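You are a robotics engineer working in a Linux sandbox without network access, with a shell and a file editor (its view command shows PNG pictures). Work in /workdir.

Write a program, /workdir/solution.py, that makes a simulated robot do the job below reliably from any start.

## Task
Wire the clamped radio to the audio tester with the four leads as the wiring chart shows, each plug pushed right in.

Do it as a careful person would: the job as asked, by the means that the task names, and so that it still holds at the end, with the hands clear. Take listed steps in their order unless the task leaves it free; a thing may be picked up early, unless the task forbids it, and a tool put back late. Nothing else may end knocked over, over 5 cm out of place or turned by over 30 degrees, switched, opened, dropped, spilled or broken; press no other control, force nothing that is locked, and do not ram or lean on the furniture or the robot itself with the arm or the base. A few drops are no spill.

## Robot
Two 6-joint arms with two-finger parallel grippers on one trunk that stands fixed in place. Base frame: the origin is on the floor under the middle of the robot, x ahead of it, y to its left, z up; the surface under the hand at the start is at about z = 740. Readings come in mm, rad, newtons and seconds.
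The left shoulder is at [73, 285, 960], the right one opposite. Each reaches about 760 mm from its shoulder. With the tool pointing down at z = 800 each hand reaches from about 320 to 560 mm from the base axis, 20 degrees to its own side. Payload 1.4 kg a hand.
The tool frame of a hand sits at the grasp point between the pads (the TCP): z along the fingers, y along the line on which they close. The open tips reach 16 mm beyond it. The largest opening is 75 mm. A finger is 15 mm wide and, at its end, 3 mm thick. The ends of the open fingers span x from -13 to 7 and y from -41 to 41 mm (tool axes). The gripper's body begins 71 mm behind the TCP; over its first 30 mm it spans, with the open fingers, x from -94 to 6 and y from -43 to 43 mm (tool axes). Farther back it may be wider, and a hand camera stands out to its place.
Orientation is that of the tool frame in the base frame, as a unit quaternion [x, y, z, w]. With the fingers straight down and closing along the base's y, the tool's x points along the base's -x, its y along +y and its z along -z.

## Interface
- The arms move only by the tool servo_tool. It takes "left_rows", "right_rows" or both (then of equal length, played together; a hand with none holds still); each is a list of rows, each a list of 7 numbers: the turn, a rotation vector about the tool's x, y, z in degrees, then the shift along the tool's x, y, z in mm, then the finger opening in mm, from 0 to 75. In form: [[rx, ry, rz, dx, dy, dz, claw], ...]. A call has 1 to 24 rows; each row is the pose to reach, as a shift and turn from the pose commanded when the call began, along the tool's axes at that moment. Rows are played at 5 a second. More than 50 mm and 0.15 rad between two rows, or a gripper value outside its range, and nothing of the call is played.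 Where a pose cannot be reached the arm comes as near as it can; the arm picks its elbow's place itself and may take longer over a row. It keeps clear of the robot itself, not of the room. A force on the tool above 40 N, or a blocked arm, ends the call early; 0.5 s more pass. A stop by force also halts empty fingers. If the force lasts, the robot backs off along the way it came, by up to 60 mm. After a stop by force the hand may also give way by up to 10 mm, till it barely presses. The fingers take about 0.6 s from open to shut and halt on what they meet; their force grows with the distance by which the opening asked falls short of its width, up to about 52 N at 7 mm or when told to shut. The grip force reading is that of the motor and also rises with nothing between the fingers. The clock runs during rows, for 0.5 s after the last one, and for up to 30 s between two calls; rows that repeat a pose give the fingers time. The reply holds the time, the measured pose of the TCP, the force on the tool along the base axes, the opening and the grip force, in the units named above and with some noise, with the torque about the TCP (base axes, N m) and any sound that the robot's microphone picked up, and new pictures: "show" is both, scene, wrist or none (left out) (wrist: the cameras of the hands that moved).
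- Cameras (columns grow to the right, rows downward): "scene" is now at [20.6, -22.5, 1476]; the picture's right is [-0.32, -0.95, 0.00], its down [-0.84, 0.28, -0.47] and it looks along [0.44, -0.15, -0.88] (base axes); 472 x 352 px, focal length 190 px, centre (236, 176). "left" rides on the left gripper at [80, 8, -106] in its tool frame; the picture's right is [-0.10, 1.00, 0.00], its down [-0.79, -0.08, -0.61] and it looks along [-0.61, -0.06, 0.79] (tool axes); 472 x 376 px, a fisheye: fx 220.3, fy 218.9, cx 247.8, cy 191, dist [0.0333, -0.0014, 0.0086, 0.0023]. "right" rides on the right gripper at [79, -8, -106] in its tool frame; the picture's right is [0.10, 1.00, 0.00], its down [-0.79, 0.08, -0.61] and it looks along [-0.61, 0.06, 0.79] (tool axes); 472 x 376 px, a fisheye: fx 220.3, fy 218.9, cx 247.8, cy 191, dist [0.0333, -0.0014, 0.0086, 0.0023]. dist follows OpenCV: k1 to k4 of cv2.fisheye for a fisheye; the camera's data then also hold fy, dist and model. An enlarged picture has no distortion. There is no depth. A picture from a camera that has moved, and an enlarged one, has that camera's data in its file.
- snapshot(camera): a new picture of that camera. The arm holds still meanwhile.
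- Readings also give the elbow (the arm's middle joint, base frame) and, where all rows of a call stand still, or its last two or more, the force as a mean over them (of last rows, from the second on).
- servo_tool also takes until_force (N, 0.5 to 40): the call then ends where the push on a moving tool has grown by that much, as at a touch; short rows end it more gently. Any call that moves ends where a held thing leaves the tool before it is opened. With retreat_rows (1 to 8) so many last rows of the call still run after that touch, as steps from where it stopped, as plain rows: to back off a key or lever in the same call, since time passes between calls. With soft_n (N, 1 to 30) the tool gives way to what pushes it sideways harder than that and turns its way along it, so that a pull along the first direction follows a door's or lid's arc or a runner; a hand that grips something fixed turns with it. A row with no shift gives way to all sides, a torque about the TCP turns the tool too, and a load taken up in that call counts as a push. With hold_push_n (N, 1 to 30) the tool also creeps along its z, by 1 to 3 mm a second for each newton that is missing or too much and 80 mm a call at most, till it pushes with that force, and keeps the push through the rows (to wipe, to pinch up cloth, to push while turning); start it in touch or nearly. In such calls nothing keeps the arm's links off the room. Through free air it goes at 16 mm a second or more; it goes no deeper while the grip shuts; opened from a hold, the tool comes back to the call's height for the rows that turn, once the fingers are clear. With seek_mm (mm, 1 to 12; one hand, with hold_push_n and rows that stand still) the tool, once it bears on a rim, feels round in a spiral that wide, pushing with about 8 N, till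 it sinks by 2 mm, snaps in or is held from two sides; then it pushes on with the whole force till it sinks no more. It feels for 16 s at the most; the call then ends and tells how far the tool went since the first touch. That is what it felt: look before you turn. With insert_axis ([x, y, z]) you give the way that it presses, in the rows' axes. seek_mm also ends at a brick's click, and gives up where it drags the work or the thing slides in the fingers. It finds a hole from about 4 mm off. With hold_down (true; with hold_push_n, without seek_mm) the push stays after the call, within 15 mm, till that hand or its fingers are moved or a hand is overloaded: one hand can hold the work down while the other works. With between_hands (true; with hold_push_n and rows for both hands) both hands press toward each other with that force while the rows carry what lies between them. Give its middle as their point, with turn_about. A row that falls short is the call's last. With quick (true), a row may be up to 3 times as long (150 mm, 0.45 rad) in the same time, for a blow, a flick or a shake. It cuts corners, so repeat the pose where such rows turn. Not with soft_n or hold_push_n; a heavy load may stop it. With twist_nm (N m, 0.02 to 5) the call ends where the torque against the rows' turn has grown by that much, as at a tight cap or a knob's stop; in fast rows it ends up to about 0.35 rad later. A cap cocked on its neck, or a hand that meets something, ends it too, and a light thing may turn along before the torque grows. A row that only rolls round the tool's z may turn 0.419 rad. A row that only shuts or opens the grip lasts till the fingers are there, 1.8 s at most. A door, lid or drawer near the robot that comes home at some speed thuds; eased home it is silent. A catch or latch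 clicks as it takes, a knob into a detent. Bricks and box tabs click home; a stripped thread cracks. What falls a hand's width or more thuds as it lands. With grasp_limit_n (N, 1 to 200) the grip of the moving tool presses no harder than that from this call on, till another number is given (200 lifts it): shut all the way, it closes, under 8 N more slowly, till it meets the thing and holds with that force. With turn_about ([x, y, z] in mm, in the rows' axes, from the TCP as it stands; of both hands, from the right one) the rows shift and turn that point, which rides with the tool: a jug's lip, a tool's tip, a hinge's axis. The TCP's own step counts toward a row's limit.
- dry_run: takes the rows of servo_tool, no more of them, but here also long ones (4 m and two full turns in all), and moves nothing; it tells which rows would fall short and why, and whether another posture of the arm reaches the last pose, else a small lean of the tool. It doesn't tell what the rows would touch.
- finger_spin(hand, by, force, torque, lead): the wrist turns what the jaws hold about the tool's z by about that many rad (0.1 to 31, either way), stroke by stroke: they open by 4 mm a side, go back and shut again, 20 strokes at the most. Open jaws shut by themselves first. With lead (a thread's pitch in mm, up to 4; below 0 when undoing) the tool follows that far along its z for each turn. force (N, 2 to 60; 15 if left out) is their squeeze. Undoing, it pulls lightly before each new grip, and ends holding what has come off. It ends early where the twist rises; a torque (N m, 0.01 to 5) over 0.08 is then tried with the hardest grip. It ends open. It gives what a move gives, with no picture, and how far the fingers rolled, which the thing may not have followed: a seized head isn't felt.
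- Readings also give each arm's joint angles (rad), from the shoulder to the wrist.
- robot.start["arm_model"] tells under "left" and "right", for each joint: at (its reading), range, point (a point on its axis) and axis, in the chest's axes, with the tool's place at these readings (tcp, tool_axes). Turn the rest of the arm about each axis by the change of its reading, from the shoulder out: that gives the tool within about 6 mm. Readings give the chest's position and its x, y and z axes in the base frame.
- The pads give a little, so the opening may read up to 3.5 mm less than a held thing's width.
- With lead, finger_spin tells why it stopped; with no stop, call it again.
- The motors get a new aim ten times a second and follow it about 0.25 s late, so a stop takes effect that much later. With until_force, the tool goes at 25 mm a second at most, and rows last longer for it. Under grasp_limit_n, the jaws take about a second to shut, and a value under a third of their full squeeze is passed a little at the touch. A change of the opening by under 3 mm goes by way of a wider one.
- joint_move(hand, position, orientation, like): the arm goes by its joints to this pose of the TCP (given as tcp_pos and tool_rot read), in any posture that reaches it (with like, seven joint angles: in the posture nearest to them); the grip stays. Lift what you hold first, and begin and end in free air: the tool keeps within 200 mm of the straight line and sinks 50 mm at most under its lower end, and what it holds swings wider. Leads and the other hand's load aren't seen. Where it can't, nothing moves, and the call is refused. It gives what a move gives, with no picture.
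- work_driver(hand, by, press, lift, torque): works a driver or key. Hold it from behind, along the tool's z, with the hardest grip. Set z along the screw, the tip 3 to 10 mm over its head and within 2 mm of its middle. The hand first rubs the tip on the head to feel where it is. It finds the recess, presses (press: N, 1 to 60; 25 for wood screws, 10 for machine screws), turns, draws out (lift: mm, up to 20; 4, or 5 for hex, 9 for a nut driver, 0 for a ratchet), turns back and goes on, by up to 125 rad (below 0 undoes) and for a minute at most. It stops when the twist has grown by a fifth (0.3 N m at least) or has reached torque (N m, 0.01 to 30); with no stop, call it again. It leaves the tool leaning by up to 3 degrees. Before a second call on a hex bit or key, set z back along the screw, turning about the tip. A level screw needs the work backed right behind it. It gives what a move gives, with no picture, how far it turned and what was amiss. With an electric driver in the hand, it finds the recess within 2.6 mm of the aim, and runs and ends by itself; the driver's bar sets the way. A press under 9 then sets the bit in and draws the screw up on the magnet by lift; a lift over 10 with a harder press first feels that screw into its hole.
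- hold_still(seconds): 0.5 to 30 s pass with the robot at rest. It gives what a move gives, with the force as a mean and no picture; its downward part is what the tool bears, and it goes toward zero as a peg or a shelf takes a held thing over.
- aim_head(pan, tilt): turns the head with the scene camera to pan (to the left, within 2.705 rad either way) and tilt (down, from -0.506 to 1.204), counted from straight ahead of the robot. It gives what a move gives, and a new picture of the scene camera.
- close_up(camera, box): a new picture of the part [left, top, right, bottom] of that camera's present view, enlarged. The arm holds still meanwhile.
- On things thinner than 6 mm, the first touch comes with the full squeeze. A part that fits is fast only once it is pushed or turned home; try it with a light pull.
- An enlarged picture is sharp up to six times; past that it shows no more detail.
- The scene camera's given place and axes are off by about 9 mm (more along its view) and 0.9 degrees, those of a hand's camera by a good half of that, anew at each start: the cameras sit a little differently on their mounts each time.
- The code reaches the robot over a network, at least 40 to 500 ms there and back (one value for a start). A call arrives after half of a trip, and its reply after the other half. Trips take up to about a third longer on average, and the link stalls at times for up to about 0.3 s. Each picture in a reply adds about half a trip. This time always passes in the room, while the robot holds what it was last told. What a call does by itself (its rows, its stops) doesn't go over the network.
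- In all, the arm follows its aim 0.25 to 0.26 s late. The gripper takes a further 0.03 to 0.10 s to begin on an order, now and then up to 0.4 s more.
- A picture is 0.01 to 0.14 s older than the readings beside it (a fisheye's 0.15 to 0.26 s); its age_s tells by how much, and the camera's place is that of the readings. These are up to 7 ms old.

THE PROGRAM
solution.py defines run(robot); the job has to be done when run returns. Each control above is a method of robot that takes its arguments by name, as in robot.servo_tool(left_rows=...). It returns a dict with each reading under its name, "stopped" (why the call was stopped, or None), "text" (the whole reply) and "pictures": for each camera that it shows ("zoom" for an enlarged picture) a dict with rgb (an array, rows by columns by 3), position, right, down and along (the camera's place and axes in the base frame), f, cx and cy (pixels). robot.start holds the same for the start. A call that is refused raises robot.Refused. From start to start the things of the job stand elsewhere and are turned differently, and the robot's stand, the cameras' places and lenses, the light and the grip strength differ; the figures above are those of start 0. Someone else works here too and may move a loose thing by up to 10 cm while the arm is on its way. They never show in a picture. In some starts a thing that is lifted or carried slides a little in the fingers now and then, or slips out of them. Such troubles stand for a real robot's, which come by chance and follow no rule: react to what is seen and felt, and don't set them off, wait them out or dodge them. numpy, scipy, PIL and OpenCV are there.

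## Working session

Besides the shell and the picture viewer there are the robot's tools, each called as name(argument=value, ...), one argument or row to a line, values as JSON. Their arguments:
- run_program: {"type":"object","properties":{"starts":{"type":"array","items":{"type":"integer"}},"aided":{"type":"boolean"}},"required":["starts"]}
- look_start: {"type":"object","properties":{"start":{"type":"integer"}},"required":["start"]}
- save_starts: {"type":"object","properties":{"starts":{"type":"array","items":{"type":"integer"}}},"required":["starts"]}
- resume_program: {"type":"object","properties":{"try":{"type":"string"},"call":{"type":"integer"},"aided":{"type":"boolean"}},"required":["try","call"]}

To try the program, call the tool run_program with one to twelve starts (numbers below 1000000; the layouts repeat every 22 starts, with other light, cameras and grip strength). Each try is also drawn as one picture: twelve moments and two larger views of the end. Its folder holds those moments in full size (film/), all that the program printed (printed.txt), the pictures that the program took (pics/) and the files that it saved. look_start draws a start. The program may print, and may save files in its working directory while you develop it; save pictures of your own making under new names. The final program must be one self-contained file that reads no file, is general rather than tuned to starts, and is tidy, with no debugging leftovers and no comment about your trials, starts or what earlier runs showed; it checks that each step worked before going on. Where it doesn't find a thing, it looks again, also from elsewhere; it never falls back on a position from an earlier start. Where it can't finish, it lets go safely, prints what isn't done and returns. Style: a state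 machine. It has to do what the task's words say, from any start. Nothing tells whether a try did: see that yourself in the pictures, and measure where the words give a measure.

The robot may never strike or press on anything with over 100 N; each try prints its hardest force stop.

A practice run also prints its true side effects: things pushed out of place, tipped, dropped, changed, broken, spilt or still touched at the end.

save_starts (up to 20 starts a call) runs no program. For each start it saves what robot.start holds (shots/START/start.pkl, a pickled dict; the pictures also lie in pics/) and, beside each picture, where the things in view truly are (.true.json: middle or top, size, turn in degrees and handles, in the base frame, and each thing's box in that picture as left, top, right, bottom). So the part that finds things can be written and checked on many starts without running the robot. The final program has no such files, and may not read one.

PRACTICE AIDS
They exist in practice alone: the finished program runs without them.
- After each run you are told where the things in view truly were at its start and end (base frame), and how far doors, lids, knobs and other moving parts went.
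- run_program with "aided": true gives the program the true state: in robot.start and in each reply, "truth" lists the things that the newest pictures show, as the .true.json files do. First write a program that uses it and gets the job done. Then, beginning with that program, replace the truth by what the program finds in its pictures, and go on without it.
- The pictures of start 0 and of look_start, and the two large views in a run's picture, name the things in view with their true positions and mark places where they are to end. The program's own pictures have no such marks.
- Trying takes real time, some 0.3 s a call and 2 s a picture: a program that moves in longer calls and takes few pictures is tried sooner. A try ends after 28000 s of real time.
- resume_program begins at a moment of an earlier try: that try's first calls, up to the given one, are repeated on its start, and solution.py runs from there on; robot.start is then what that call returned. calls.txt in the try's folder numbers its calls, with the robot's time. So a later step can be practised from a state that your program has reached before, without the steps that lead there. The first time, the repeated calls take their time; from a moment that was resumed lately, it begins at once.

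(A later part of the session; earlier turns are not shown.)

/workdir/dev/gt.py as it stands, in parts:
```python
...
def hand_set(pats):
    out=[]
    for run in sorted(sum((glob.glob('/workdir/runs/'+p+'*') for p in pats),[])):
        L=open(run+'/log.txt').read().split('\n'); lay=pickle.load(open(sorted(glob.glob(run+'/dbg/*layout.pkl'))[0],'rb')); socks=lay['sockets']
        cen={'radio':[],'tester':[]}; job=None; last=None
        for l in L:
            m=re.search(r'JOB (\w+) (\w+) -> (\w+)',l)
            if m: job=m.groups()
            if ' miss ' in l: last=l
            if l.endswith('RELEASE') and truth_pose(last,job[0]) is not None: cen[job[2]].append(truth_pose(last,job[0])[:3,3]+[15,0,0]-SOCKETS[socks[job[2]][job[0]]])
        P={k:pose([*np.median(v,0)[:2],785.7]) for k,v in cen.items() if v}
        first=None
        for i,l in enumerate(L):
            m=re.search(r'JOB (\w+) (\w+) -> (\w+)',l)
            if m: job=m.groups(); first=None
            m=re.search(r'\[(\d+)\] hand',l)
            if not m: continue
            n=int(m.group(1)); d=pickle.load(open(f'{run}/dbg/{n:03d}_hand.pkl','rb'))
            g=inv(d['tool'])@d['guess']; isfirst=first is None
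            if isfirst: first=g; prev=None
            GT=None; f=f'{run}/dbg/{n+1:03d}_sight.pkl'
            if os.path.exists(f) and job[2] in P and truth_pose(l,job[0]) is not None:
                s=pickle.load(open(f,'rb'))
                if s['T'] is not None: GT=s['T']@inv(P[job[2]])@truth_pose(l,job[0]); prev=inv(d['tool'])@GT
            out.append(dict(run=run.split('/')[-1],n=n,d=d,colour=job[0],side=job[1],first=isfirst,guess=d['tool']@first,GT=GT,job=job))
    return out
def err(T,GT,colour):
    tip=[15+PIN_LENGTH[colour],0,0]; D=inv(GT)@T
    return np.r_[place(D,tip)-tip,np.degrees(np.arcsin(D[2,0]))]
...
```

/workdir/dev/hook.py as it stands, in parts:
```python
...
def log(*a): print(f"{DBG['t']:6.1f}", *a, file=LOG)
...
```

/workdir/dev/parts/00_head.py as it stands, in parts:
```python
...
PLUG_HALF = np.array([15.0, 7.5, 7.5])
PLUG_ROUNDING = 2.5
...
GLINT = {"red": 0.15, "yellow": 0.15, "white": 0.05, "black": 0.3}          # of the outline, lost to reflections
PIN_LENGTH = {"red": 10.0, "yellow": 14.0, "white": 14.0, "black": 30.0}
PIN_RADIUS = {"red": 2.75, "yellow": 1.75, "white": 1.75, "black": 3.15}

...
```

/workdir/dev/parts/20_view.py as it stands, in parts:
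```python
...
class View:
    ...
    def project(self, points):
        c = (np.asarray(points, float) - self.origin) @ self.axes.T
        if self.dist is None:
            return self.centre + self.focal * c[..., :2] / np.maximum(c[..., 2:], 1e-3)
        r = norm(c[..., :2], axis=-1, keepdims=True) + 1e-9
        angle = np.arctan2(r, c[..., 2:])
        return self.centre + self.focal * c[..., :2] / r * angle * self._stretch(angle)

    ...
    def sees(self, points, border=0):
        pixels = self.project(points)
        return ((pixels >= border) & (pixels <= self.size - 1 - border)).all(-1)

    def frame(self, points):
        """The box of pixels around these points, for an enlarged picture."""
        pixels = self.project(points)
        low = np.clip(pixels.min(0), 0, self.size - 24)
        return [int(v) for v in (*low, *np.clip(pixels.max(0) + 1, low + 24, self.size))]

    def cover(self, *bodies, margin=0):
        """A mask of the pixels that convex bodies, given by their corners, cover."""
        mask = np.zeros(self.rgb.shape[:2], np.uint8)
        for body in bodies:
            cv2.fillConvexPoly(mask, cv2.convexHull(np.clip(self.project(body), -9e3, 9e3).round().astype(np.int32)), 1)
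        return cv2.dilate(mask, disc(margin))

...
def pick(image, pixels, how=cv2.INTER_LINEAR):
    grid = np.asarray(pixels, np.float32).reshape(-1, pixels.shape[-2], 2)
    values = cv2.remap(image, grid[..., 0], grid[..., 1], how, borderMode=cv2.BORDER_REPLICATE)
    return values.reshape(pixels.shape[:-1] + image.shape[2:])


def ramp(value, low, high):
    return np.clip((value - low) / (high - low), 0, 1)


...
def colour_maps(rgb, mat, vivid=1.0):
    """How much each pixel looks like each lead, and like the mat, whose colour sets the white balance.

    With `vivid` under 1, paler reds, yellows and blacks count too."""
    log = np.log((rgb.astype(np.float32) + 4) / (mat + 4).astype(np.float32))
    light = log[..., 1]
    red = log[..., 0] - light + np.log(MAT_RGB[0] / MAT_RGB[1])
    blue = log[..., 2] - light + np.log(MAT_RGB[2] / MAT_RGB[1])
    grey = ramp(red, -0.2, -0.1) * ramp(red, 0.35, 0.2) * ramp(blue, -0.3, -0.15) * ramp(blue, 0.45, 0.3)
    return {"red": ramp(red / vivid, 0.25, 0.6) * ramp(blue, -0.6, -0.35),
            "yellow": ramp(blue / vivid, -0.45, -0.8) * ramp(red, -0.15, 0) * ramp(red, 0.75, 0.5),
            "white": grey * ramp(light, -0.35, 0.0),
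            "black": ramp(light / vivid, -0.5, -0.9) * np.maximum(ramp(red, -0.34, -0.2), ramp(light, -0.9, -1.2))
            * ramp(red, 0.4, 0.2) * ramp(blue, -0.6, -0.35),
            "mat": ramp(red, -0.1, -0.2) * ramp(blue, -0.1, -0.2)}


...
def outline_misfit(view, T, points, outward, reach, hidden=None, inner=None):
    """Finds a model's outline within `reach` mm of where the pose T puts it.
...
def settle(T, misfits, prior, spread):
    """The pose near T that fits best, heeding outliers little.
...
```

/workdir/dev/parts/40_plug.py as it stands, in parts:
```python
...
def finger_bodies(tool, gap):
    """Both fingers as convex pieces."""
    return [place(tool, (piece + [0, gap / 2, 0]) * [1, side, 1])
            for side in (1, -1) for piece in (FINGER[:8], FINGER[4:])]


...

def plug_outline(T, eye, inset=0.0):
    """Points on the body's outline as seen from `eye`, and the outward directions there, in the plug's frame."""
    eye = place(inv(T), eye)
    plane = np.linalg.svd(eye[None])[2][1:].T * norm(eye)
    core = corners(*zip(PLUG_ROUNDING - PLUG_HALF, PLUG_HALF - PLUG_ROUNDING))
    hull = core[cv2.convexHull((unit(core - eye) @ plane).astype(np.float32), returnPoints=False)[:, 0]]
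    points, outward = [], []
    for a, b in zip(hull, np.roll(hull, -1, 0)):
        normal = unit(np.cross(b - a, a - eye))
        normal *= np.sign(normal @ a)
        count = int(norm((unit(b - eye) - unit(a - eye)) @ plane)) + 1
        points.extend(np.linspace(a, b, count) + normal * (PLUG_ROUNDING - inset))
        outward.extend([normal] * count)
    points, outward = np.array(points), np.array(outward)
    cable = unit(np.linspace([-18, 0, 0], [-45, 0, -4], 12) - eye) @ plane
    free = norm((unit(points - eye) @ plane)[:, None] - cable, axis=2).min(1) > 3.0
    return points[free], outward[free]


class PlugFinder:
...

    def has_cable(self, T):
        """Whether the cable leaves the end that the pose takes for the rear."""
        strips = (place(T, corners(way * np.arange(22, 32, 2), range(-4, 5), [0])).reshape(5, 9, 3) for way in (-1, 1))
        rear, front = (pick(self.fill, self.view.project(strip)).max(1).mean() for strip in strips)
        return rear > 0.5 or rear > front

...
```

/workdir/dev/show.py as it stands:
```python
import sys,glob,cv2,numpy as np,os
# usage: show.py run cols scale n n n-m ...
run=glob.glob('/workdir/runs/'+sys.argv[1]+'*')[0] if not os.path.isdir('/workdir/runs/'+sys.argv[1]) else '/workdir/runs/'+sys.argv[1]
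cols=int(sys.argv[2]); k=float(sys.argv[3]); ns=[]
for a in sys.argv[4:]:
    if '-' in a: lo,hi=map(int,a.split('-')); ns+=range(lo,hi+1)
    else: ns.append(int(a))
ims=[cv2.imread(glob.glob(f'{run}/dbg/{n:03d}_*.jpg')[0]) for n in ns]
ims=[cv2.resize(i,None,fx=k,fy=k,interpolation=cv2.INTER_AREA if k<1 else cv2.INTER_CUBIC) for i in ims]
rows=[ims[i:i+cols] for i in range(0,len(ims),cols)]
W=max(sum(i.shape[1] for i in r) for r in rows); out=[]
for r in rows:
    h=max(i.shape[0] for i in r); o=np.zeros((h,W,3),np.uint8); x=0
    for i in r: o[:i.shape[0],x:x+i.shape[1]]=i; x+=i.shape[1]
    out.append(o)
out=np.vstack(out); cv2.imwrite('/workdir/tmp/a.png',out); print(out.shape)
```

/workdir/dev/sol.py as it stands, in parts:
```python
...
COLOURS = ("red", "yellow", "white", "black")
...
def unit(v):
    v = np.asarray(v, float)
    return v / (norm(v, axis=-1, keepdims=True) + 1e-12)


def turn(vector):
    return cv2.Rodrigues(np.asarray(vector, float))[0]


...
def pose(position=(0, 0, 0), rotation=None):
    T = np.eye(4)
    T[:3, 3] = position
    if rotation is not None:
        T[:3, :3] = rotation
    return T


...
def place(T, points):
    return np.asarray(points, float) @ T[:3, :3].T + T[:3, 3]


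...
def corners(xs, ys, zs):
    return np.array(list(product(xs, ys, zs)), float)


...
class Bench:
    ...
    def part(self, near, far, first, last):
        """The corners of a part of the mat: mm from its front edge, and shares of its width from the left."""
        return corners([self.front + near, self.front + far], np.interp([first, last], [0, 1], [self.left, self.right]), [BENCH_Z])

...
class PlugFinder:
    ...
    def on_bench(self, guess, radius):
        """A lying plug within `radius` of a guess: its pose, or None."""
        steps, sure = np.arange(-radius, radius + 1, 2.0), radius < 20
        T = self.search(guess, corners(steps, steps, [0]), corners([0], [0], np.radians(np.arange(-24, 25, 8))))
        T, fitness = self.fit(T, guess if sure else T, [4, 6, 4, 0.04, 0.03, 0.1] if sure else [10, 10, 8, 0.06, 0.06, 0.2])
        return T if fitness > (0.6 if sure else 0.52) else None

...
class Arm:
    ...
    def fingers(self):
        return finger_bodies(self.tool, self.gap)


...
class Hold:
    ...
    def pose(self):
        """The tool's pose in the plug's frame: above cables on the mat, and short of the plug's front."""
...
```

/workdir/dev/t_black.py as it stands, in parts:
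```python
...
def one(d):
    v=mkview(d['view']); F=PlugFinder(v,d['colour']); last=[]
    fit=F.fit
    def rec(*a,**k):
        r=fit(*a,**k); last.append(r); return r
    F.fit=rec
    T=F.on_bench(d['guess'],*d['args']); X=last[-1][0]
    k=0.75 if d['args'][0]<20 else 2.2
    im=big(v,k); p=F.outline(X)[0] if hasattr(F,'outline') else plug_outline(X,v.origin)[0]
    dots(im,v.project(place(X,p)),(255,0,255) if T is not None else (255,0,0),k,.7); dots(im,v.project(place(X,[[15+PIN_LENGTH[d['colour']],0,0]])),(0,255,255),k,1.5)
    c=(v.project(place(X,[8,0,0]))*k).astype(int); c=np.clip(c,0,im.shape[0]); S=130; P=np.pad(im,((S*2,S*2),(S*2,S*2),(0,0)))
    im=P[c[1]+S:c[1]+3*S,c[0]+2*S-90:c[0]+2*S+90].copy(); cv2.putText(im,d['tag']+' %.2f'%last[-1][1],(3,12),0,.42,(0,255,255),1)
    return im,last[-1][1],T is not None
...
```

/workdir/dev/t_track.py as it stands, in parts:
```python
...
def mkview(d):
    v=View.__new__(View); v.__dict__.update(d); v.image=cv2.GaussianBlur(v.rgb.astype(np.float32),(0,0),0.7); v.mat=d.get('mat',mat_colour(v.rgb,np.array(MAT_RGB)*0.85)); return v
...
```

View /workdir/tmp/a.png

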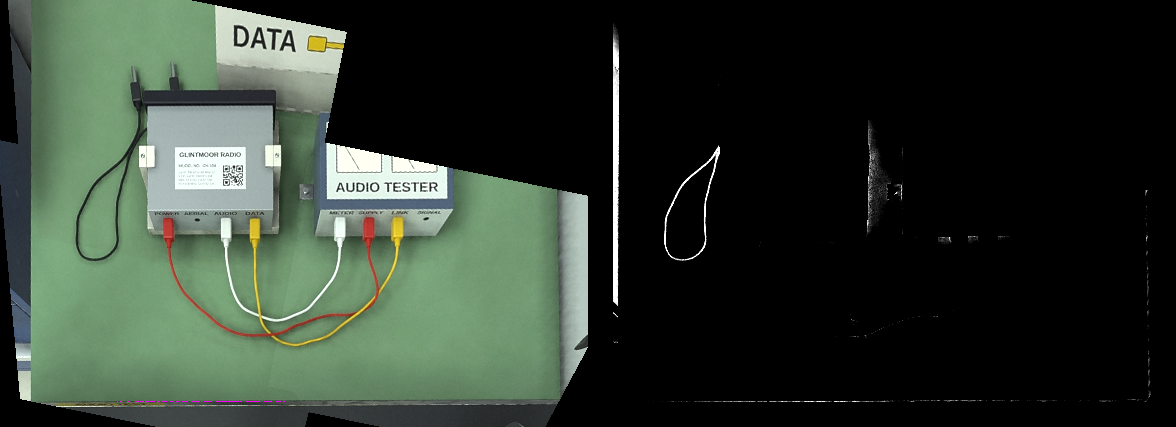

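```bash
cd /workdir; sed -n '/ 18.0 /,/ 75\.[0-9] /p' runs/019_start45/log.txt | cut -c1-170 | head -42; sed -n '/ 331.8 /,/ 369.1 /p' runs/019_start45/log.txt | cut -c1-170; python3 dev/show.py 019_start45 4 0.9 8 12 13 14 147 151 152 153
```

```text
  18.0 READ_CHART
  18.0 [4] JOB white right -> tester cost 5.5 lean 20 roll 0 at [ 404.  -202.6] -90 true 407 -210 747 yaw -89 tilt 90
  28.6   [5] bench  q 0.78 0.96 at [ 406.3 -203.3  747.4] -88 rel [  4.4  -5.4 -64.2  -2.6   1.    2.2]  true 407 -210 747 yaw -89 tilt 90
  30.2   [6] bench  q 0.95 0.98 at [ 407.1 -204.7  746.2] -88 rel [  0.2  -2.2 -18.3  -0.3   1.4   0.2]  true 407 -210 747 yaw -89 tilt 90
  31.4   [7] bench  q 0.92 0.91 at [ 406.3 -203.7  747.4] -88 rel [ 0.2 -2.3  0.   0.1  0.7 -0.1]  true 407 -210 747 yaw -89 tilt 90
  33.5   shut 14.6 12.1
  36.7   gap 14.1
  40.5   [8] hand  q 0.63 0.79 at [ 395.4 -145.7  790. ] 1 rel [ 5.8  1.5 -1.4  0.8 -5.3  1.5] [0.64, 0.71, -5.98] true 392 -150 793 yaw -1 tilt 90
  40.5   [9] miss [-26.4  -1.1   5.8] tilt [ 1.  -4.   0.2] q 25 25 38 38 true 392 -150 793 yaw -1 tilt 90
  42.3   [10] miss [-17.3  -0.8  -0.5] tilt [-0.2  0.2 -0.2] q 25 25 41 41 true 402 -149 789 yaw -2 tilt 85
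  43.9   [11] miss [-7.  -0.7 -1.4] tilt [-0.3  0.2 -0.2] q 24 24 44 44 true 412 -149 789 yaw -2 tilt 85
  43.9 ENTER
  46.5   [12] miss [6.1 1.7 1.9] tilt [ 0.2 -0.   0.3] q 26 26 45 45 true 425 -146 792 yaw -1 tilt 86
  46.5 PUSH
  50.4   [13] miss [6.1 2.4 1.6] tilt [0.3 1.3 0.2] q 28 28 51 51 true 425 -146 792 yaw -1 tilt 84
  53.4   stopped in row 10 (right hand): the arm was blocked; the commanded pose is 
  53.4   [14] miss [-14.3  -4.3   4.2] tilt [-0.6  8.5 -0.1] q 26 26 27 27 true 420 -150 797 yaw -2 tilt 80
  53.4 BACK_OFF
  54.9   [15] hand  q 0.71 0.88 at [ 424.4 -142.8  779.3] 2 rel [ 8.   1.5 -2.3  1.7 -5.3  2.6] [0.84, 0.79, -2.57] true 420 -148 784 yaw -2 tilt 82
  54.9   [16] miss [ 2.6  0.2 -9.8] tilt [0.6 3.6 0.6] q 24 24 33 33 true 420 -148 784 yaw -2 tilt 82
  56.7   [17] miss [-3.6 -2.   3.2] tilt [-0.2 -0.7  0.1] q 25 25 47 47 true 413 -150 794 yaw -2 tilt 86
  58.1   [18] miss [-7.  -1.1  3.3] tilt [-0.4 -0.1 -0.1] q 25 25 46 46 true 410 -149 794 yaw -3 tilt 86
  58.1 ENTER
  60.6   [19] miss [8.3 2.2 6.9] tilt [ 0.2 -1.   0.1] q 26 26 41 41 true 425 -146 798 yaw -2 tilt 86
  60.6 BACK_OFF
  62.6   [20] hand  q 0.85 0.90 at [ 404.8 -144.6  792.7] 1 rel [ 7.6  1.5 -2.7  2.  -5.3  2.5] [0.86, 0.87, -1.43] true 401 -150 797 yaw -2 tilt 86
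  62.6   [21] miss [-16.4  -2.    6.1] tilt [ 0.1 -0.6 -0. ] q 26 26 35 35 true 401 -150 797 yaw -2 tilt 86
  64.3   [22] miss [-8.5  1.6  2.2] tilt [-0.1  0.2 -0.1] q 26 26 43 43 true 409 -147 794 yaw -2 tilt 85
  64.3 ENTER
  66.9   [23] miss [ 8.  -0.8  4.5] tilt [ 0.  -0.7 -0.1] q 25 25 52 52 true 425 -149 796 yaw -2 tilt 86
  66.9 PUSH
  70.8   [24] miss [ 7.8 -0.8  4. ] tilt [-0.   0.9  0.3] q 26 26 55 55 true 425 -149 796 yaw -2 tilt 85
  70.8 BACK_OFF
  72.6   [25] hand  q 0.75 0.90 at [ 404.5 -147.4  788.6] 2 rel [ 8.1  1.6 -2.5  1.8 -5.4  2.4] [0.84, 0.83, -1.17] true 400 -153 793 yaw -2 tilt 84
  72.6   [26] miss [-16.9  -4.7   1. ] tilt [-0.4  1.3  0.1] q 26 26 40 40 true 400 -153 793 yaw -2 tilt 84
  74.3   [27] miss [-5.5 -0.8 -0.1] tilt [-0.2  0.1 -0. ] q 26 26 42 42 true 411 -148 791 yaw -2 tilt 85
  74.3 ENTER
  76.7   [28] miss [ 8.4  1.9 -0.8] tilt [ 0.2 -0.8  0.1] q 27 27 47 47 true 425 -146 790 yaw -2 tilt 86
  76.7 PUSH
  80.6   [29] miss [ 8.1  1.7 -0.8] tilt [0.1 0.8 0.2] q 29 29 47 47 true 425 -146 791 yaw -2 tilt 85
  83.5   stopped in row 10 (right hand): the arm was blocked; the commanded pose is 
  83.5   [30] miss [-12.1  -4.4   1.2] tilt [-1.2  7.1 -0.1] q 23 23 44 44 true 415 -152 795 yaw -2 tilt 80
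 331.8 [142] JOB white right -> tester cost 10.3 lean 20 roll 0 at [ 353.  -162.1] -24 true 354 -165 751 yaw -21 tilt 93
 339.9   [143] bench  q 0.75 0.96 at [ 352.5 -161.1  752.6] -21 rel [ -4.1  -2.8 -61.1  -2.1  -0.5   3.4]  true 354 -165 751 yaw -21 tilt 93
 341.5   [144] bench  q 0.95 0.97 at [ 350.4 -159.7  751.5] -20 rel [ -1.7  -0.1 -18.2   0.9  -1.9   0.8]  true 354 -165 751 yaw -21 tilt 93
 342.7   [145] bench  q 0.92 0.96 at [ 349.7 -159.5  751.9] -20 rel [-2.  -0.6  0.7  1.6 -2.4  0.2]  true 354 -165 751 yaw -21 tilt 93
 343.6   [146] bench  q 0.95 0.90 at [ 349.2 -159.8  752.8] -20 rel [ 1.2 -0.4  1.3  1.7 -2.9  0.2]  true 354 -165 751 yaw -21 tilt 93
 346.1   shut 14.6 11.9
 348.9   gap 13.9
 351.1   [147] hand  q 0.60 0.78 at [ 390.3 -145.2  787.1] 1 rel [ 4.8  1.5 -1.1  0.7 -2.9  1.8] [0.68, 0.69, -2.42] true 392 -149 787 yaw -1 tilt 91
 351.1   [148] miss [-31.7  -0.7  -0.2] tilt [0.7 2.4 0.2] q 25 25 41 41 true 392 -149 787 yaw -1 tilt 91
 353.0   [149] miss [-13.9   0.2   0.6] tilt [ 0.1 -0.1 -0. ] q 24 24 44 44 true 410 -148 786 yaw -1 tilt 93
 354.3   [150] miss [-5.7  3.   0.3] tilt [ 0.2 -0.4  0.1] q 26 26 48 48 true 418 -146 787 yaw -1 tilt 93
 355.4   [151] miss [-4.5 -0.4  1.1] tilt [ 0.2 -0.2  0. ] q 26 26 50 50 true 419 -148 787 yaw -1 tilt 93
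 355.4 ENTER
 357.8   [152] miss [ 5.   2.1 -1.4] tilt [0.3 0.2 0.3] q 26 26 51 51 true 428 -146 785 yaw -1 tilt 93
 357.8 PUSH
 361.8   heard snap
 361.8   [153] miss [15.6  2.4 -0.1] tilt [ 0.2 -0.8  0.3] q 28 28 59 59 true 439 -147 785 yaw -1 tilt 91
 361.8 RELEASE
 369.1 [154] JOB yellow right -> tester cost 13.2 lean 30 roll 0 at [ 344.  -298.6] -96 true 349 -306 747 yaw -93 tilt 90
(850, 1700, 3)
```

View /workdir/tmp/a.png

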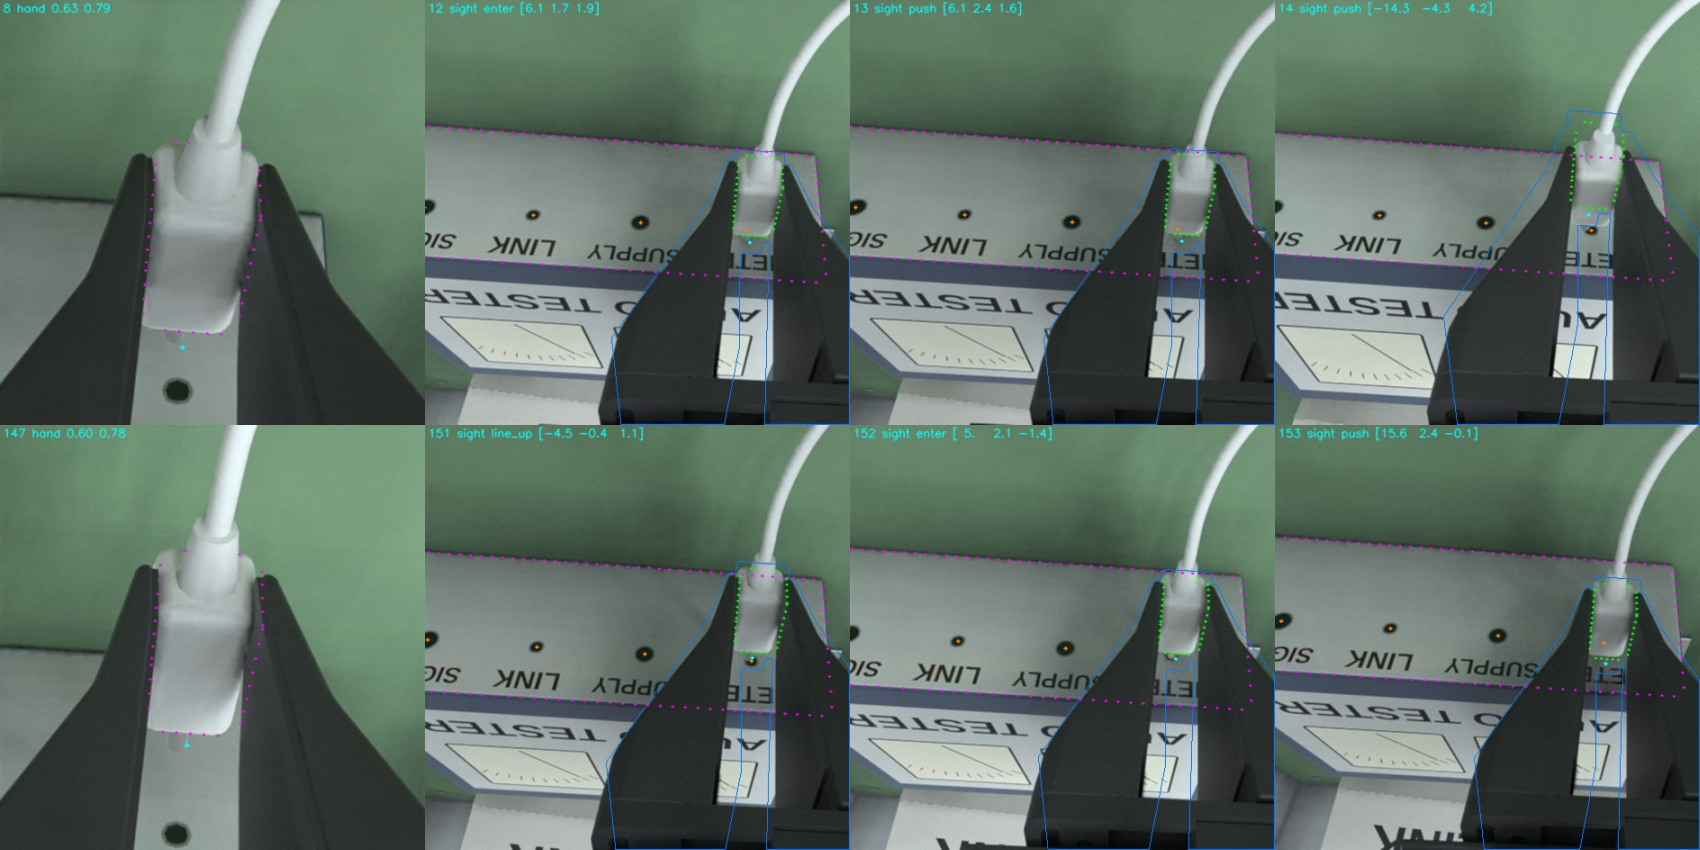

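```bash
cd /workdir; cp -r dev/parts dev/parts_019; python3 - <<'E'
import re
p='dev/parts/40_plug.py'; s=open(p).read()
a=s.index('def plug_outline')
new='''def silhouette(core, rounding, eye):
    """Points about 1 mm apart on the outline of a convex body seen from `eye`, and the outward directions there.

    The body is the hull of the points `core`, grown by `rounding`."""
    plane = np.linalg.svd(eye[None])[2][1:].T * norm(eye)
    hull = core[cv2.convexHull((unit(core - eye) @ plane).astype(np.float32), returnPoints=False)[:, 0]]
    points, outward = [], []
    for a, b in zip(hull, np.roll(hull, -1, 0)):
        normal = unit(np.cross(b - a, a - eye))
        normal *= np.sign(normal @ (a - core.mean(0)))
        count = int(norm((unit(b - eye) - unit(a - eye)) @ plane)) + 1
        points.extend(np.linspace(a, b, count) + normal * rounding)
        outward.extend([normal] * count)
    return np.array(points), np.array(outward)


def sight_gap(points, line, eye):
    """How far points appear from the nearest point of a line, seen from `eye`."""
    return norm(unit(points - eye)[:, None] - unit(line - eye), axis=2).min(1) * norm(eye)


class PlugFinder:
    """Finds a plug of one colour in a picture by its colour and its outline; `hidden` masks the fingers."""

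    def __init__(self, view, colour, hidden):
        self.view, self.colour, self.hidden = view, colour, hidden
        maps = colour_maps(view.image, view.mat, 0.45)
        self.fill = self.skin = maps[colour].astype(np.float32)
        r, g, b = np.moveaxis(np.log(view.image + 8), -1, 0)
        grey = np.minimum(r + b - 2 * g, 0)
        self.inner = {"red": r - g, "yellow": (r + g) / 2 - b, "white": grey + np.minimum(r, b),
                      "black": grey - np.minimum(np.maximum(r, g), np.float32(np.log(view.mat[1] + 8)))}[colour]
        self.spill = self.fill * np.float32(0.6 if colour in ("red", "yellow") else 0)
        if colour == "black":
            self.skin = np.maximum(self.fill, maps["grey"]).astype(np.float32)

    def outline(self, T):
        """Points on the plug's outline, and the outward directions there, in its frame.

        The glossy black body mirrors the mat where it is seen edge-on, so its long pin stands in for those parts."""
        eye = place(inv(T), self.view.origin)
        core = corners(*zip(PLUG_ROUNDING - PLUG_HALF, PLUG_HALF - PLUG_ROUNDING))
        points, outward = silhouette(core, PLUG_ROUNDING - GLINT[self.colour], eye)
        clear = sight_gap(points, np.linspace([-18, 0, 0], [-45, 0, -4], 12), eye) > 3
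        if self.colour == "black":
            facing = np.sign(points) * unit(eye)
            clear &= ~((facing[:, :2] > 0) & (facing[:, :2] < 0.45) & (np.abs(points[:, :2]) > PLUG_HALF[:2] - 1.5)
                       & (points[:, 2:] < 4)).any(1)
            axis = np.linspace([PLUG_HALF[0], 0, 0], [PLUG_HALF[0] + PIN_LENGTH["black"] - PIN_SHEEN, 0, 0], 20)
            ring = 1.2 * np.array([[0, np.cos(a), np.sin(a)] for a in np.arange(0, 6.2, np.pi / 4)])
            pin, away = silhouette(np.vstack([axis[0] + ring, axis[-1] + ring]), PIN_SHEEN, eye)
            ahead = eye[0] + (pin[:, 0] - eye[0]) * (eye[2] - PLUG_HALF[2]) / (eye[2] - pin[:, 2]) > PLUG_HALF[0] + 1
            clear &= (sight_gap(points, axis, eye) > 3) | (ahead.sum() < 3)
            return np.vstack([points[clear], pin[ahead]]), np.vstack([outward[clear], away[ahead]])
        return points[clear], outward[clear]

    def scores(self, T, shifts, margin):
        """How well the plug fits at the pose T moved by each of these shifts, from 0 to 1."""
        points, outward = (part[::2] for part in self.outline(T))
        body = corners([-10, -3, 4], [-4, 0, 4], [3])
        inside, outside, middle = (self.view.project(place(T, ring) + (shifts @ T[:3, :3].T)[:, None])
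                                   for ring in (points - margin * outward, points + margin * outward, body))
        edge = ramp(pick(self.inner, inside) - pick(self.inner, outside), 0.03, 0.3)
        edge *= pick(self.skin, inside) * (1 - pick(self.spill, outside))
        edge = np.where(pick(self.hidden, outside) > 0, 0.5, edge)
        return (0.7 * edge.mean(1) + 0.3 * pick(self.fill, middle).mean(1)) * self.view.sees(place(T, shifts), 10)

    def search(self, guess, shifts, turns):
        """The best fitting pose among these shifts and turns of a guess."""
        found = []
        for vector in turns:
            T = guess @ pose(rotation=turn(vector))
            local = shifts @ turn(vector)
            scores = self.scores(T, local, 1.5) - 0.001 * norm(shifts, axis=1) - 0.1 * norm(vector)
            found.append((scores.max(), T @ pose(local[scores.argmax()])))
        return max(found, key=lambda item: item[0])[1]

    def fit(self, T, prior, spread):
        """The pose refined on the outline, and how well it fits, from 0 to 1."""
        for reach in (2.5, 1.8, 1.2, 0.8):
            points, outward = self.outline(T)
            misfit, _ = outline_misfit(self.view, T, points, outward, reach, self.hidden, self.inner)
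            T = settle(T, [(misfit, 0.2 + 0.25 * reach)], prior, spread)
        share = (np.abs(misfit(T)) < 0.5).sum() / max(10, (pick(self.hidden, self.view.project(place(T, points + outward))) == 0).sum())
        self.quality = share, self.scores(T, np.zeros((1, 3)), 1.2)[0]
        return T, (share + self.scores(T, np.zeros((1, 3)), 1.2)[0]) / 2

'''
b=s.index('    def has_cable')
s=s[:a]+new+s[b:]
open(p,'w').write(s)
p='dev/parts/20_view.py'; s=open(p).read()
s=s.replace('''            "mat": ramp(red''','''            "grey": grey,
            "mat": ramp(red''')
open(p,'w').write(s)
p='dev/parts/00_head.py'; s=open(p).read()
s=s.replace('''PIN_RADIUS =''','''PIN_SHEEN = 1.4
PIN_RADIUS =''')
open(p,'w').write(s)
p='dev/t_black.py'; s=open(p).read()
s=s.replace("F=PlugFinder(v,d['colour'])","F=PlugFinder(v,d['colour'],v.cover(*finger_bodies(d['tool'],d['gap']),margin=2))")
open(p,'w').write(s)
E
bash dev/build.sh; cat dev/build.sh; python3 dev/t_black.py black near 0::3
```

```text
#!/bin/bash
cd /workdir; python3 - "$@" <<'PY'
import glob,sys
src='\n'.join(open(f).read().rstrip('\n')+'\n\n' for f in sorted(glob.glob('dev/parts/*.py'))).rstrip('\n')+'\n'
open('dev/sol.py','w').write(src)
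for f in sys.argv[1:]: src+='\n\n'+open(f).read()
open('solution.py','w').write(src)
PY
52 none 1 fitness [0.58 0.63 0.9 ]
```

View /workdir/tmp/a.png

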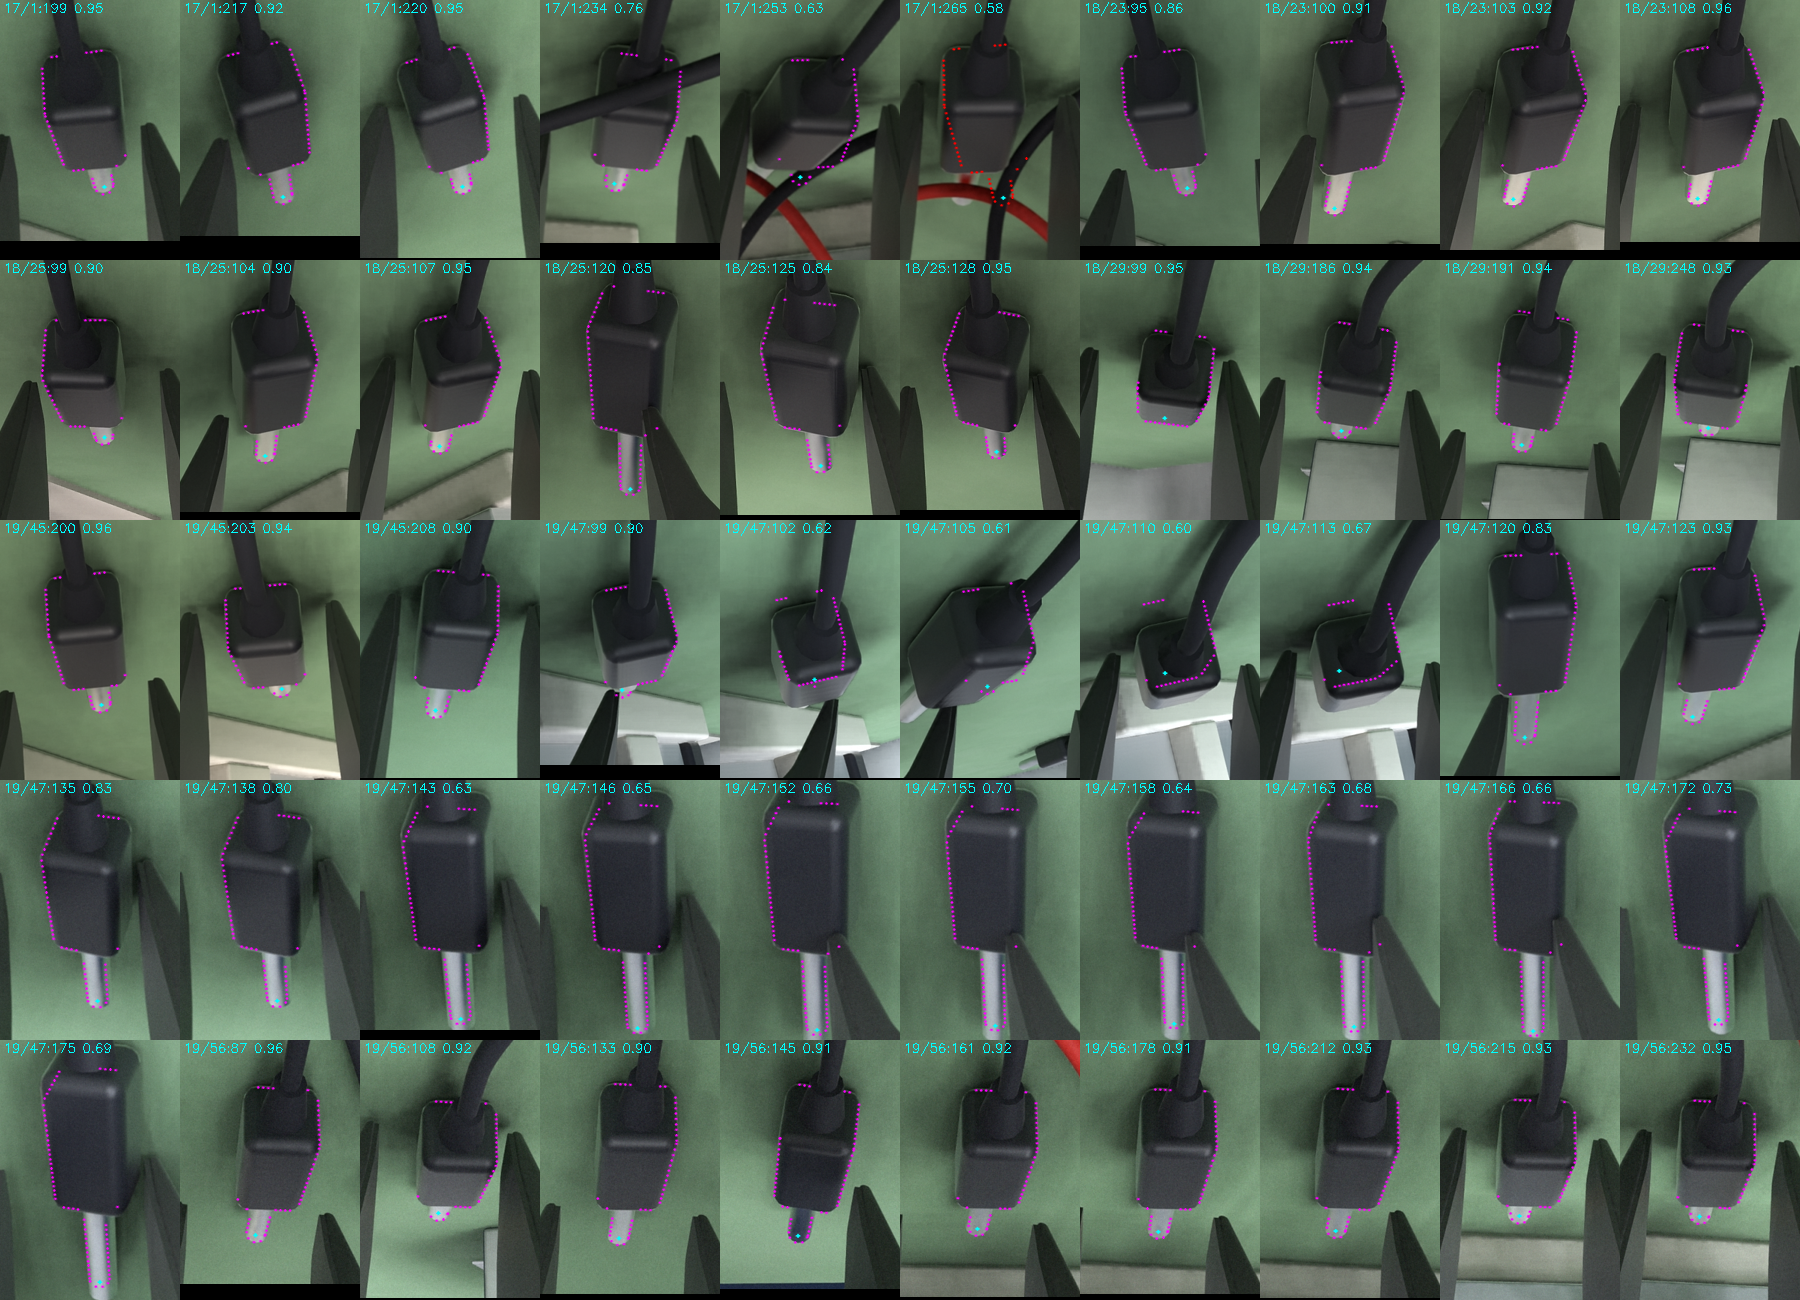

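```bash
cd /workdir; python3 - <<'E'
p='dev/gt.py'; s=open(p).read()
s=s.replace("""            if m: job=m.groups(); first=None
""","""            if m: job=m.groups(); first=None; benches=[]; hold=re.search(r'lean (\\S+) roll (\\S+)',l)
            m=re.search(r'\\[(\\d+)\\] bench',l)
            if m: benches.append(f'{run}/dbg/{int(m.group(1)):03d}_bench.pkl')
""")
s=s.replace("GT=GT,job=job)","GT=GT,job=job,benches=list(benches),hold=hold and hold.groups())")
open(p,'w').write(s)
E
python3 dev/gt.py 017 018 019 >/dev/null
cat > dev/t_chain.py <<'E'
import sys; sys.path.insert(0,'/workdir/dev')
from gt import *
from multiprocessing import Pool
S=[s for s in pickle.load(open('/workdir/tmp/hands.pkl','rb')) if s['GT'] is not None and s['first']]
def finder(d):
    v=mkview(d['view']); return PlugFinder(v,d['colour'],v.cover(*finger_bodies(d['tool'],d['gap']),margin=2))
def chain(s):
    plug=None
    for f in s['benches']:
        d=pickle.load(open(f,'rb')); T=finder(d).on_bench(d['guess'] if plug is None else plug,*d['args'])
        plug=plug if T is None else T
    held=inv(d['tool'])@plug
    along,across=unit(held[:3,0]*[1,0,1]),[0,np.sign(held[1,1]),0]
    return s['d']['tool']@pose(held[:3,3]*[1,0,1],np.column_stack([along,across,np.cross(along,across)]))
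def stats(name,E):
    E=np.array(E); print(f'{name:16s}',len(E),'med',np.median(E,0).round(1),'rms',np.sqrt(((E-[0,0,0,-2])**2).mean(0)).round(1),'max',np.abs(E).max(0).round(1))
if __name__=='__main__':
    with Pool(2) as p: G=p.map(chain,S)
    pickle.dump(G,open('/workdir/tmp/chain.pkl','wb'))
    for c in COLOURS:
        stats(c+' old',[err(s['guess'],s['GT'],c) for s in S if s['colour']==c])
        stats(c+' new',[err(g,s['GT'],c) for s,g in zip(S,G) if s['colour']==c])
    for s,g in zip(S,G):
        if s['colour']=='black': print(s['run'],s['n'],s['hold'],err(s['guess'],s['GT'],'black').round(1),err(g,s['GT'],'black').round(1))
E
time python3 dev/t_chain.py
```

```text
red old          16 med [-0.2 -0.2  1.1 -2. ] rms [1.7 0.7 1.8 2.2] max [3.3 1.5 3.  5.7]
red new          16 med [-0.5 -0.2  1.2 -2. ] rms [1.7 0.7 1.8 2.2] max [3.3 1.5 3.  5.6]
yellow old       15 med [-1.4  0.4  0.4 -2.4] rms [2.  0.7 1.7 1.1] max [3.4 1.6 5.2 4.5]
yellow new       15 med [-1.4  0.4  0.4 -2.4] rms [2.  0.7 1.7 1.1] max [3.3 1.6 5.3 4.5]
white old        19 med [ 0.5 -0.1 -0.  -2.3] rms [1.6 0.7 2.  1.8] max [5.3 1.4 4.6 7.5]
white new        19 med [ 0.5 -0.1 -0.  -2.3] rms [1.6 0.7 1.9 1.8] max [5.3 1.4 4.6 7.5]
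black old        17 med [ 1.4 -0.  -0.6 -1.3] rms [2.1 0.8 1.7 2.5] max [4.8 1.7 3.9 5.1]
black new        17 med [ 2.1 -0.1 -0.3 -0.9] rms [2.2 0.8 1.6 2. ] max [3.6 1.8 3.3 3.9]
018_start25 108 ('30', '21') [ 4.2  1.7  1.1 -0.8] [3.1 1.8 3.1 0.2]
018_start29 100 ('40', '0') [-2.  -0.3  2.2  0.1] [-1.5 -0.4  1.1 -1.7]
018_start29 193 ('35', '0') [ 0.6 -0.3  0.6 -1. ] [ 1.6 -0.2  1.6  0.5]
018_start29 249 ('35', '0') [-0.1 -0.2 -0.7 -2. ] [ 0.3 -0.2 -0.1 -1.1]
018_start29 276 ('25', '-7') [ 0.8 -1.  -3.9 -4.4] [ 0.8 -1.  -3.3 -3.6]
019_start45 209 ('30', '0') [ 0.9  0.8 -1.8  2.7] [ 2.3  0.8 -1.5  3.9]
019_start47 124 ('25', '14') [ 2.8 -0.6 -2.1  1.1] [ 0.4 -0.5 -2.1 -0.7]
019_start56 89 ('35', '0') [ 1.8  1.  -0.6 -4.1] [ 2.1  0.9  0.5 -3.1]
019_start56 109 ('35', '0') [ 1.7  1.3  1.  -3.4] [ 1.4  1.3  1.3 -3.3]
019_start56 135 ('35', '0') [ 4.8 -0.  -0.1 -2.5] [ 3.6 -0.1  0.5 -3.1]
019_start56 148 ('30', '-7') [-0.5 -0.3 -1.7 -3.2] [-0.3 -0.4 -0.9 -2. ]
019_start56 164 ('35', '0') [ 2.2 -0.  -1.9 -1.4] [ 3.1 -0.1 -1.2 -0.9]
019_start56 181 ('35', '0') [ 1.4 -0.4 -0.2 -1.4] [ 2.4 -0.4  0.1 -0.8]
019_start56 216 ('35', '0') [ 1.5  1.1 -0.8 -0.9] [ 3.6  1.1 -0.6  0.3]
019_start56 233 ('35', '0') [ 2.   0.9 -0.9 -1.3] [ 1.2  0.9 -0.3 -0.9]
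019_start56 250 ('35', '0') [ 0.3  0.1  0.4 -0.3] [ 2.7  0.2 -0.6 -0.8]
019_start56 266 ('35', '0') [-1.4 -0.5  3.2  5.1] [ 2.5 -0.2 -2.4 -0.3]
real	0m7.533s
user	0m12.700s
sys	0m1.369s
```

```bash
cd /workdir; cat > tmp/q.py <<'E'
import sys; sys.path.insert(0,'/workdir/dev')
from t_chain import *
G=pickle.load(open('/workdir/tmp/chain.pkl','rb'))
def run(a):
    s,g=a; out={'guess':g}
    F=finder(s['d']); v=F.view
    sight=unit(place(inv(g),v.origin)*[1,0,1]); up=np.cross(sight,[0,1,0])
    line=np.arange(-6,6.1,0.5)[:,None]*up
    for mask in (1,0):
        if not mask: F.hidden=F.hidden*0
        T0=F.search(g,line,np.zeros((1,3)))
        for name,sp in (('a',[.3,.2,.3,.003,.003,.003]),('b',[.7,.2,.7,.003,.003,.003]),('c',[2,.2,2,.003,.003,.003]),('d',[.5,.2,.5,.003,.02,.003]),('e',[2,.7,2,.015,.003,.015]),('f',[1,.3,1,.005,.01,.005])):
            T,f=F.fit(T0,T0,sp); out[name+str(mask)]=T; out['fit'+name+str(mask)]=f
    return out
with Pool(2) as p: R=p.map(run,list(zip(S,G)))
for c in COLOURS:
    for k in R[0]:
        if not k.startswith('fit'):
            stats(c+' '+k+(' %.2f'%np.percentile([r['fit'+k] for s,r in zip(S,R) if s['colour']==c],0) if k!='guess' else ''),[err(r[k],s['GT'],c) for s,r in zip(S,R) if s['colour']==c])
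E
python3 tmp/q.py
```

```text
red guess        16 med [-0.5 -0.2  1.2 -2. ] rms [1.7 0.7 1.8 2.2] max [3.3 1.5 3.  5.6]
red a1 0.69      16 med [-0.6 -0.2  0.8 -2. ] rms [1.6 0.6 1.2 2.2] max [3.3 1.3 2.6 5.6]
red b1 0.67      16 med [-0.5 -0.2  0.7 -2.1] rms [1.6 0.6 1.2 2.2] max [3.9 1.3 2.5 5.6]
red c1 0.69      16 med [ 0.2 -0.2  0.3 -2. ] rms [1.8 0.6 1.1 2.2] max [5.5 1.3 2.5 5.6]
red d1 0.67      16 med [-0.5 -0.2  0.8 -2.4] rms [1.6 0.6 1.1 2. ] max [3.6 1.3 2.6 5.2]
red e1 0.69      16 med [ 0.5 -0.2  0.5 -2. ] rms [1.6 0.6 1.  2.2] max [4.4 1.2 2.7 5.6]
red f1 0.69      16 med [-0.3 -0.2  0.7 -2.3] rms [1.5 0.6 1.1 2.1] max [4.1 1.1 2.6 5.4]
red a0 0.73      16 med [-0.5 -0.1  0.8 -2.1] rms [1.6 0.6 1.3 2.2] max [3.6 1.2 2.4 5.6]
red b0 0.75      16 med [-0.3 -0.1  0.6 -2.1] rms [1.5 0.6 1.1 2.2] max [3.9 1.3 2.5 5.6]
red c0 0.74      16 med [ 0.8 -0.  -0.  -2. ] rms [1.7 0.6 1.  2.2] max [4.7 1.3 2.5 5.6]
red d0 0.77      16 med [-0.4 -0.1  0.7 -2.6] rms [1.5 0.6 1.1 2. ] max [3.6 1.2 2.5 5.2]
red e0 0.76      16 med [ 0.6  0.   0.1 -2. ] rms [1.4 0.6 0.9 2.2] max [3.8 1.1 2.7 5.6]
red f0 0.75      16 med [ 0.  -0.   0.5 -2.2] rms [1.4 0.6 1.  2.1] max [3.9 1.1 2.6 5.4]
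yellow guess     15 med [-1.4  0.4  0.4 -2.4] rms [2.  0.7 1.7 1.1] max [3.3 1.6 5.3 4.5]
yellow a1 0.57   15 med [-1.   0.3  0.8 -2.4] rms [1.5 0.6 1.  1.1] max [2.8 1.3 1.7 4.5]
yellow b1 0.64   15 med [-0.9  0.3  1.  -2.4] rms [1.4 0.6 1.  1.1] max [2.6 1.3 1.8 4.5]
yellow c1 0.72   15 med [-0.6  0.3  0.8 -2.4] rms [1.2 0.6 1.  1.1] max [2.4 1.2 1.9 4.5]
yellow d1 0.66   15 med [-1.   0.3  1.  -2.2] rms [1.4 0.6 1.  1. ] max [2.8 1.2 1.7 4.2]
yellow e1 0.82   15 med [-0.7  0.2  0.9 -2.4] rms [1.1 0.6 1.  1.1] max [2.4 1.2 2.  4.5]
yellow f1 0.75   15 med [-0.8  0.2  1.  -2.5] rms [1.3 0.6 1.  1.1] max [2.4 1.1 1.8 4.3]
yellow a0 0.69   15 med [-0.8  0.2  0.9 -2.4] rms [1.4 0.6 1.1 1.1] max [2.7 1.2 1.8 4.5]
yellow b0 0.73   15 med [-0.7  0.2  0.8 -2.4] rms [1.2 0.6 1.  1.1] max [2.4 1.3 1.8 4.5]
yellow c0 0.74   15 med [-0.3  0.4  0.5 -2.3] rms [1.  0.6 0.9 1.1] max [1.7 1.3 1.9 4.5]
yellow d0 0.73   15 med [-0.8  0.3  0.9 -2.2] rms [1.3 0.6 1.  1.1] max [2.6 1.2 1.7 4.6]
yellow e0 0.71   15 med [ 0.   0.7  0.6 -2.4] rms [1.  0.7 0.9 1.1] max [2.  1.2 1.9 4.5]
yellow f0 0.72   15 med [-0.6  0.4  0.8 -2.4] rms [1.  0.6 0.9 1. ] max [2.1 1.2 1.7 4.2]
white guess      19 med [ 0.5 -0.1 -0.  -2.3] rms [1.6 0.7 1.9 1.8] max [5.3 1.4 4.6 7.5]
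white a1 0.42    19 med [ 0.7  0.   0.6 -2.3] rms [1.5 0.6 1.9 1.8] max [3.5 1.1 6.7 7.4]
white b1 0.48    19 med [ 0.7  0.   0.4 -2.3] rms [1.5 0.6 1.9 1.8] max [3.4 1.1 7.  7.5]
white c1 0.55    19 med [ 0.8  0.  -0.1 -2.3] rms [1.5 0.6 1.8 1.8] max [2.7 1.1 7.1 7.5]
white d1 0.52    19 med [ 0.7 -0.   0.  -3.3] rms [1.5 0.6 1.9 2. ] max [3.5 1.1 7.3 6.7]
white e1 0.55    19 med [ 0.7 -0.  -0.1 -2.3] rms [1.4 0.6 1.8 1.8] max [2.3 1.  7.1 7.5]
white f1 0.51    19 med [ 0.9  0.   0.2 -2.5] rms [1.4 0.6 1.9 1.8] max [3.1 1.  7.1 7.2]
white a0 0.51    19 med [ 0.7  0.1  0.5 -2.3] rms [1.5 0.5 1.8 1.8] max [3.5 0.9 6.1 7.5]
white b0 0.55    19 med [ 0.9  0.1  0.3 -2.3] rms [1.4 0.5 1.9 1.8] max [3.1 0.8 7.  7.5]
white c0 0.55    19 med [ 0.8  0.1 -0.1 -2.3] rms [1.4 0.6 1.8 1.8] max [2.5 0.9 7.  7.5]
white d0 0.56    19 med [ 0.7  0.   0.  -3.1] rms [1.4 0.5 1.9 2.2] max [3.5 0.9 7.2 7.8]
white e0 0.58    19 med [ 1.   0.2 -0.1 -2.2] rms [1.5 1.  2.  1.8] max [3.7 2.4 7.  7.5]
white f0 0.50    19 med [ 0.8  0.1  0.2 -2.3] rms [1.4 0.5 1.8 1.8] max [3.2 0.9 7.  7.4]
black guess      17 med [ 2.1 -0.1 -0.3 -0.9] rms [2.2 0.8 1.6 2. ] max [3.6 1.8 3.3 3.9]
black a1 0.37    17 med [ 2.1 -0.   0.5 -0.9] rms [2.5 0.7 1.1 2. ] max [4.  1.5 2.8 3.9]
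black b1 0.59    17 med [ 2.3  0.   0.6 -0.9] rms [2.6 0.7 1.2 2. ] max [4.2 1.5 3.5 3.9]
black c1 0.57    17 med [ 2.4 -0.   0.7 -0.9] rms [2.5 0.7 1.2 2. ] max [4.7 1.6 3.5 3.9]
black d1 0.58    17 med [ 2.1 -0.   0.7 -0.4] rms [2.6 0.7 1.4 2. ] max [4.1 1.5 4.  3.6]
black e1 0.54    17 med [ 2.3  0.2  0.6 -0.9] rms [2.5 0.7 1.3 2. ] max [4.3 1.3 3.5 3.9]
black f1 0.59    17 med [ 2.3  0.1  0.6 -0.8] rms [2.5 0.7 1.2 1.9] max [4.1 1.4 3.5 3.8]
black a0 0.39    17 med [ 1.9  0.1  0.6 -0.9] rms [2.4 0.7 1.2 2. ] max [4.1 1.5 2.9 3.8]
black b0 0.39    17 med [ 1.8  0.   0.6 -0.9] rms [2.4 0.7 1.1 2. ] max [4.2 1.5 2.5 3.8]
black c0 0.44    17 med [ 2.3 -0.   0.5 -0.9] rms [2.4 0.7 0.8 2. ] max [4.6 1.5 1.6 3.9]
black d0 0.44    17 med [ 2.   0.1  0.7 -0.5] rms [2.4 0.7 1.4 2. ] max [4.1 1.4 4.2 4.3]
black e0 0.40    17 med [ 2.2  0.2  0.6 -0.9] rms [2.4 0.6 1.3 2. ] max [4.3 1.2 4.  3.8]
black f0 0.38    17 med [ 1.8  0.1  0.6 -0.8] rms [2.4 0.6 1.2 1.9] max [4.3 1.3 3.5 3.6]
```

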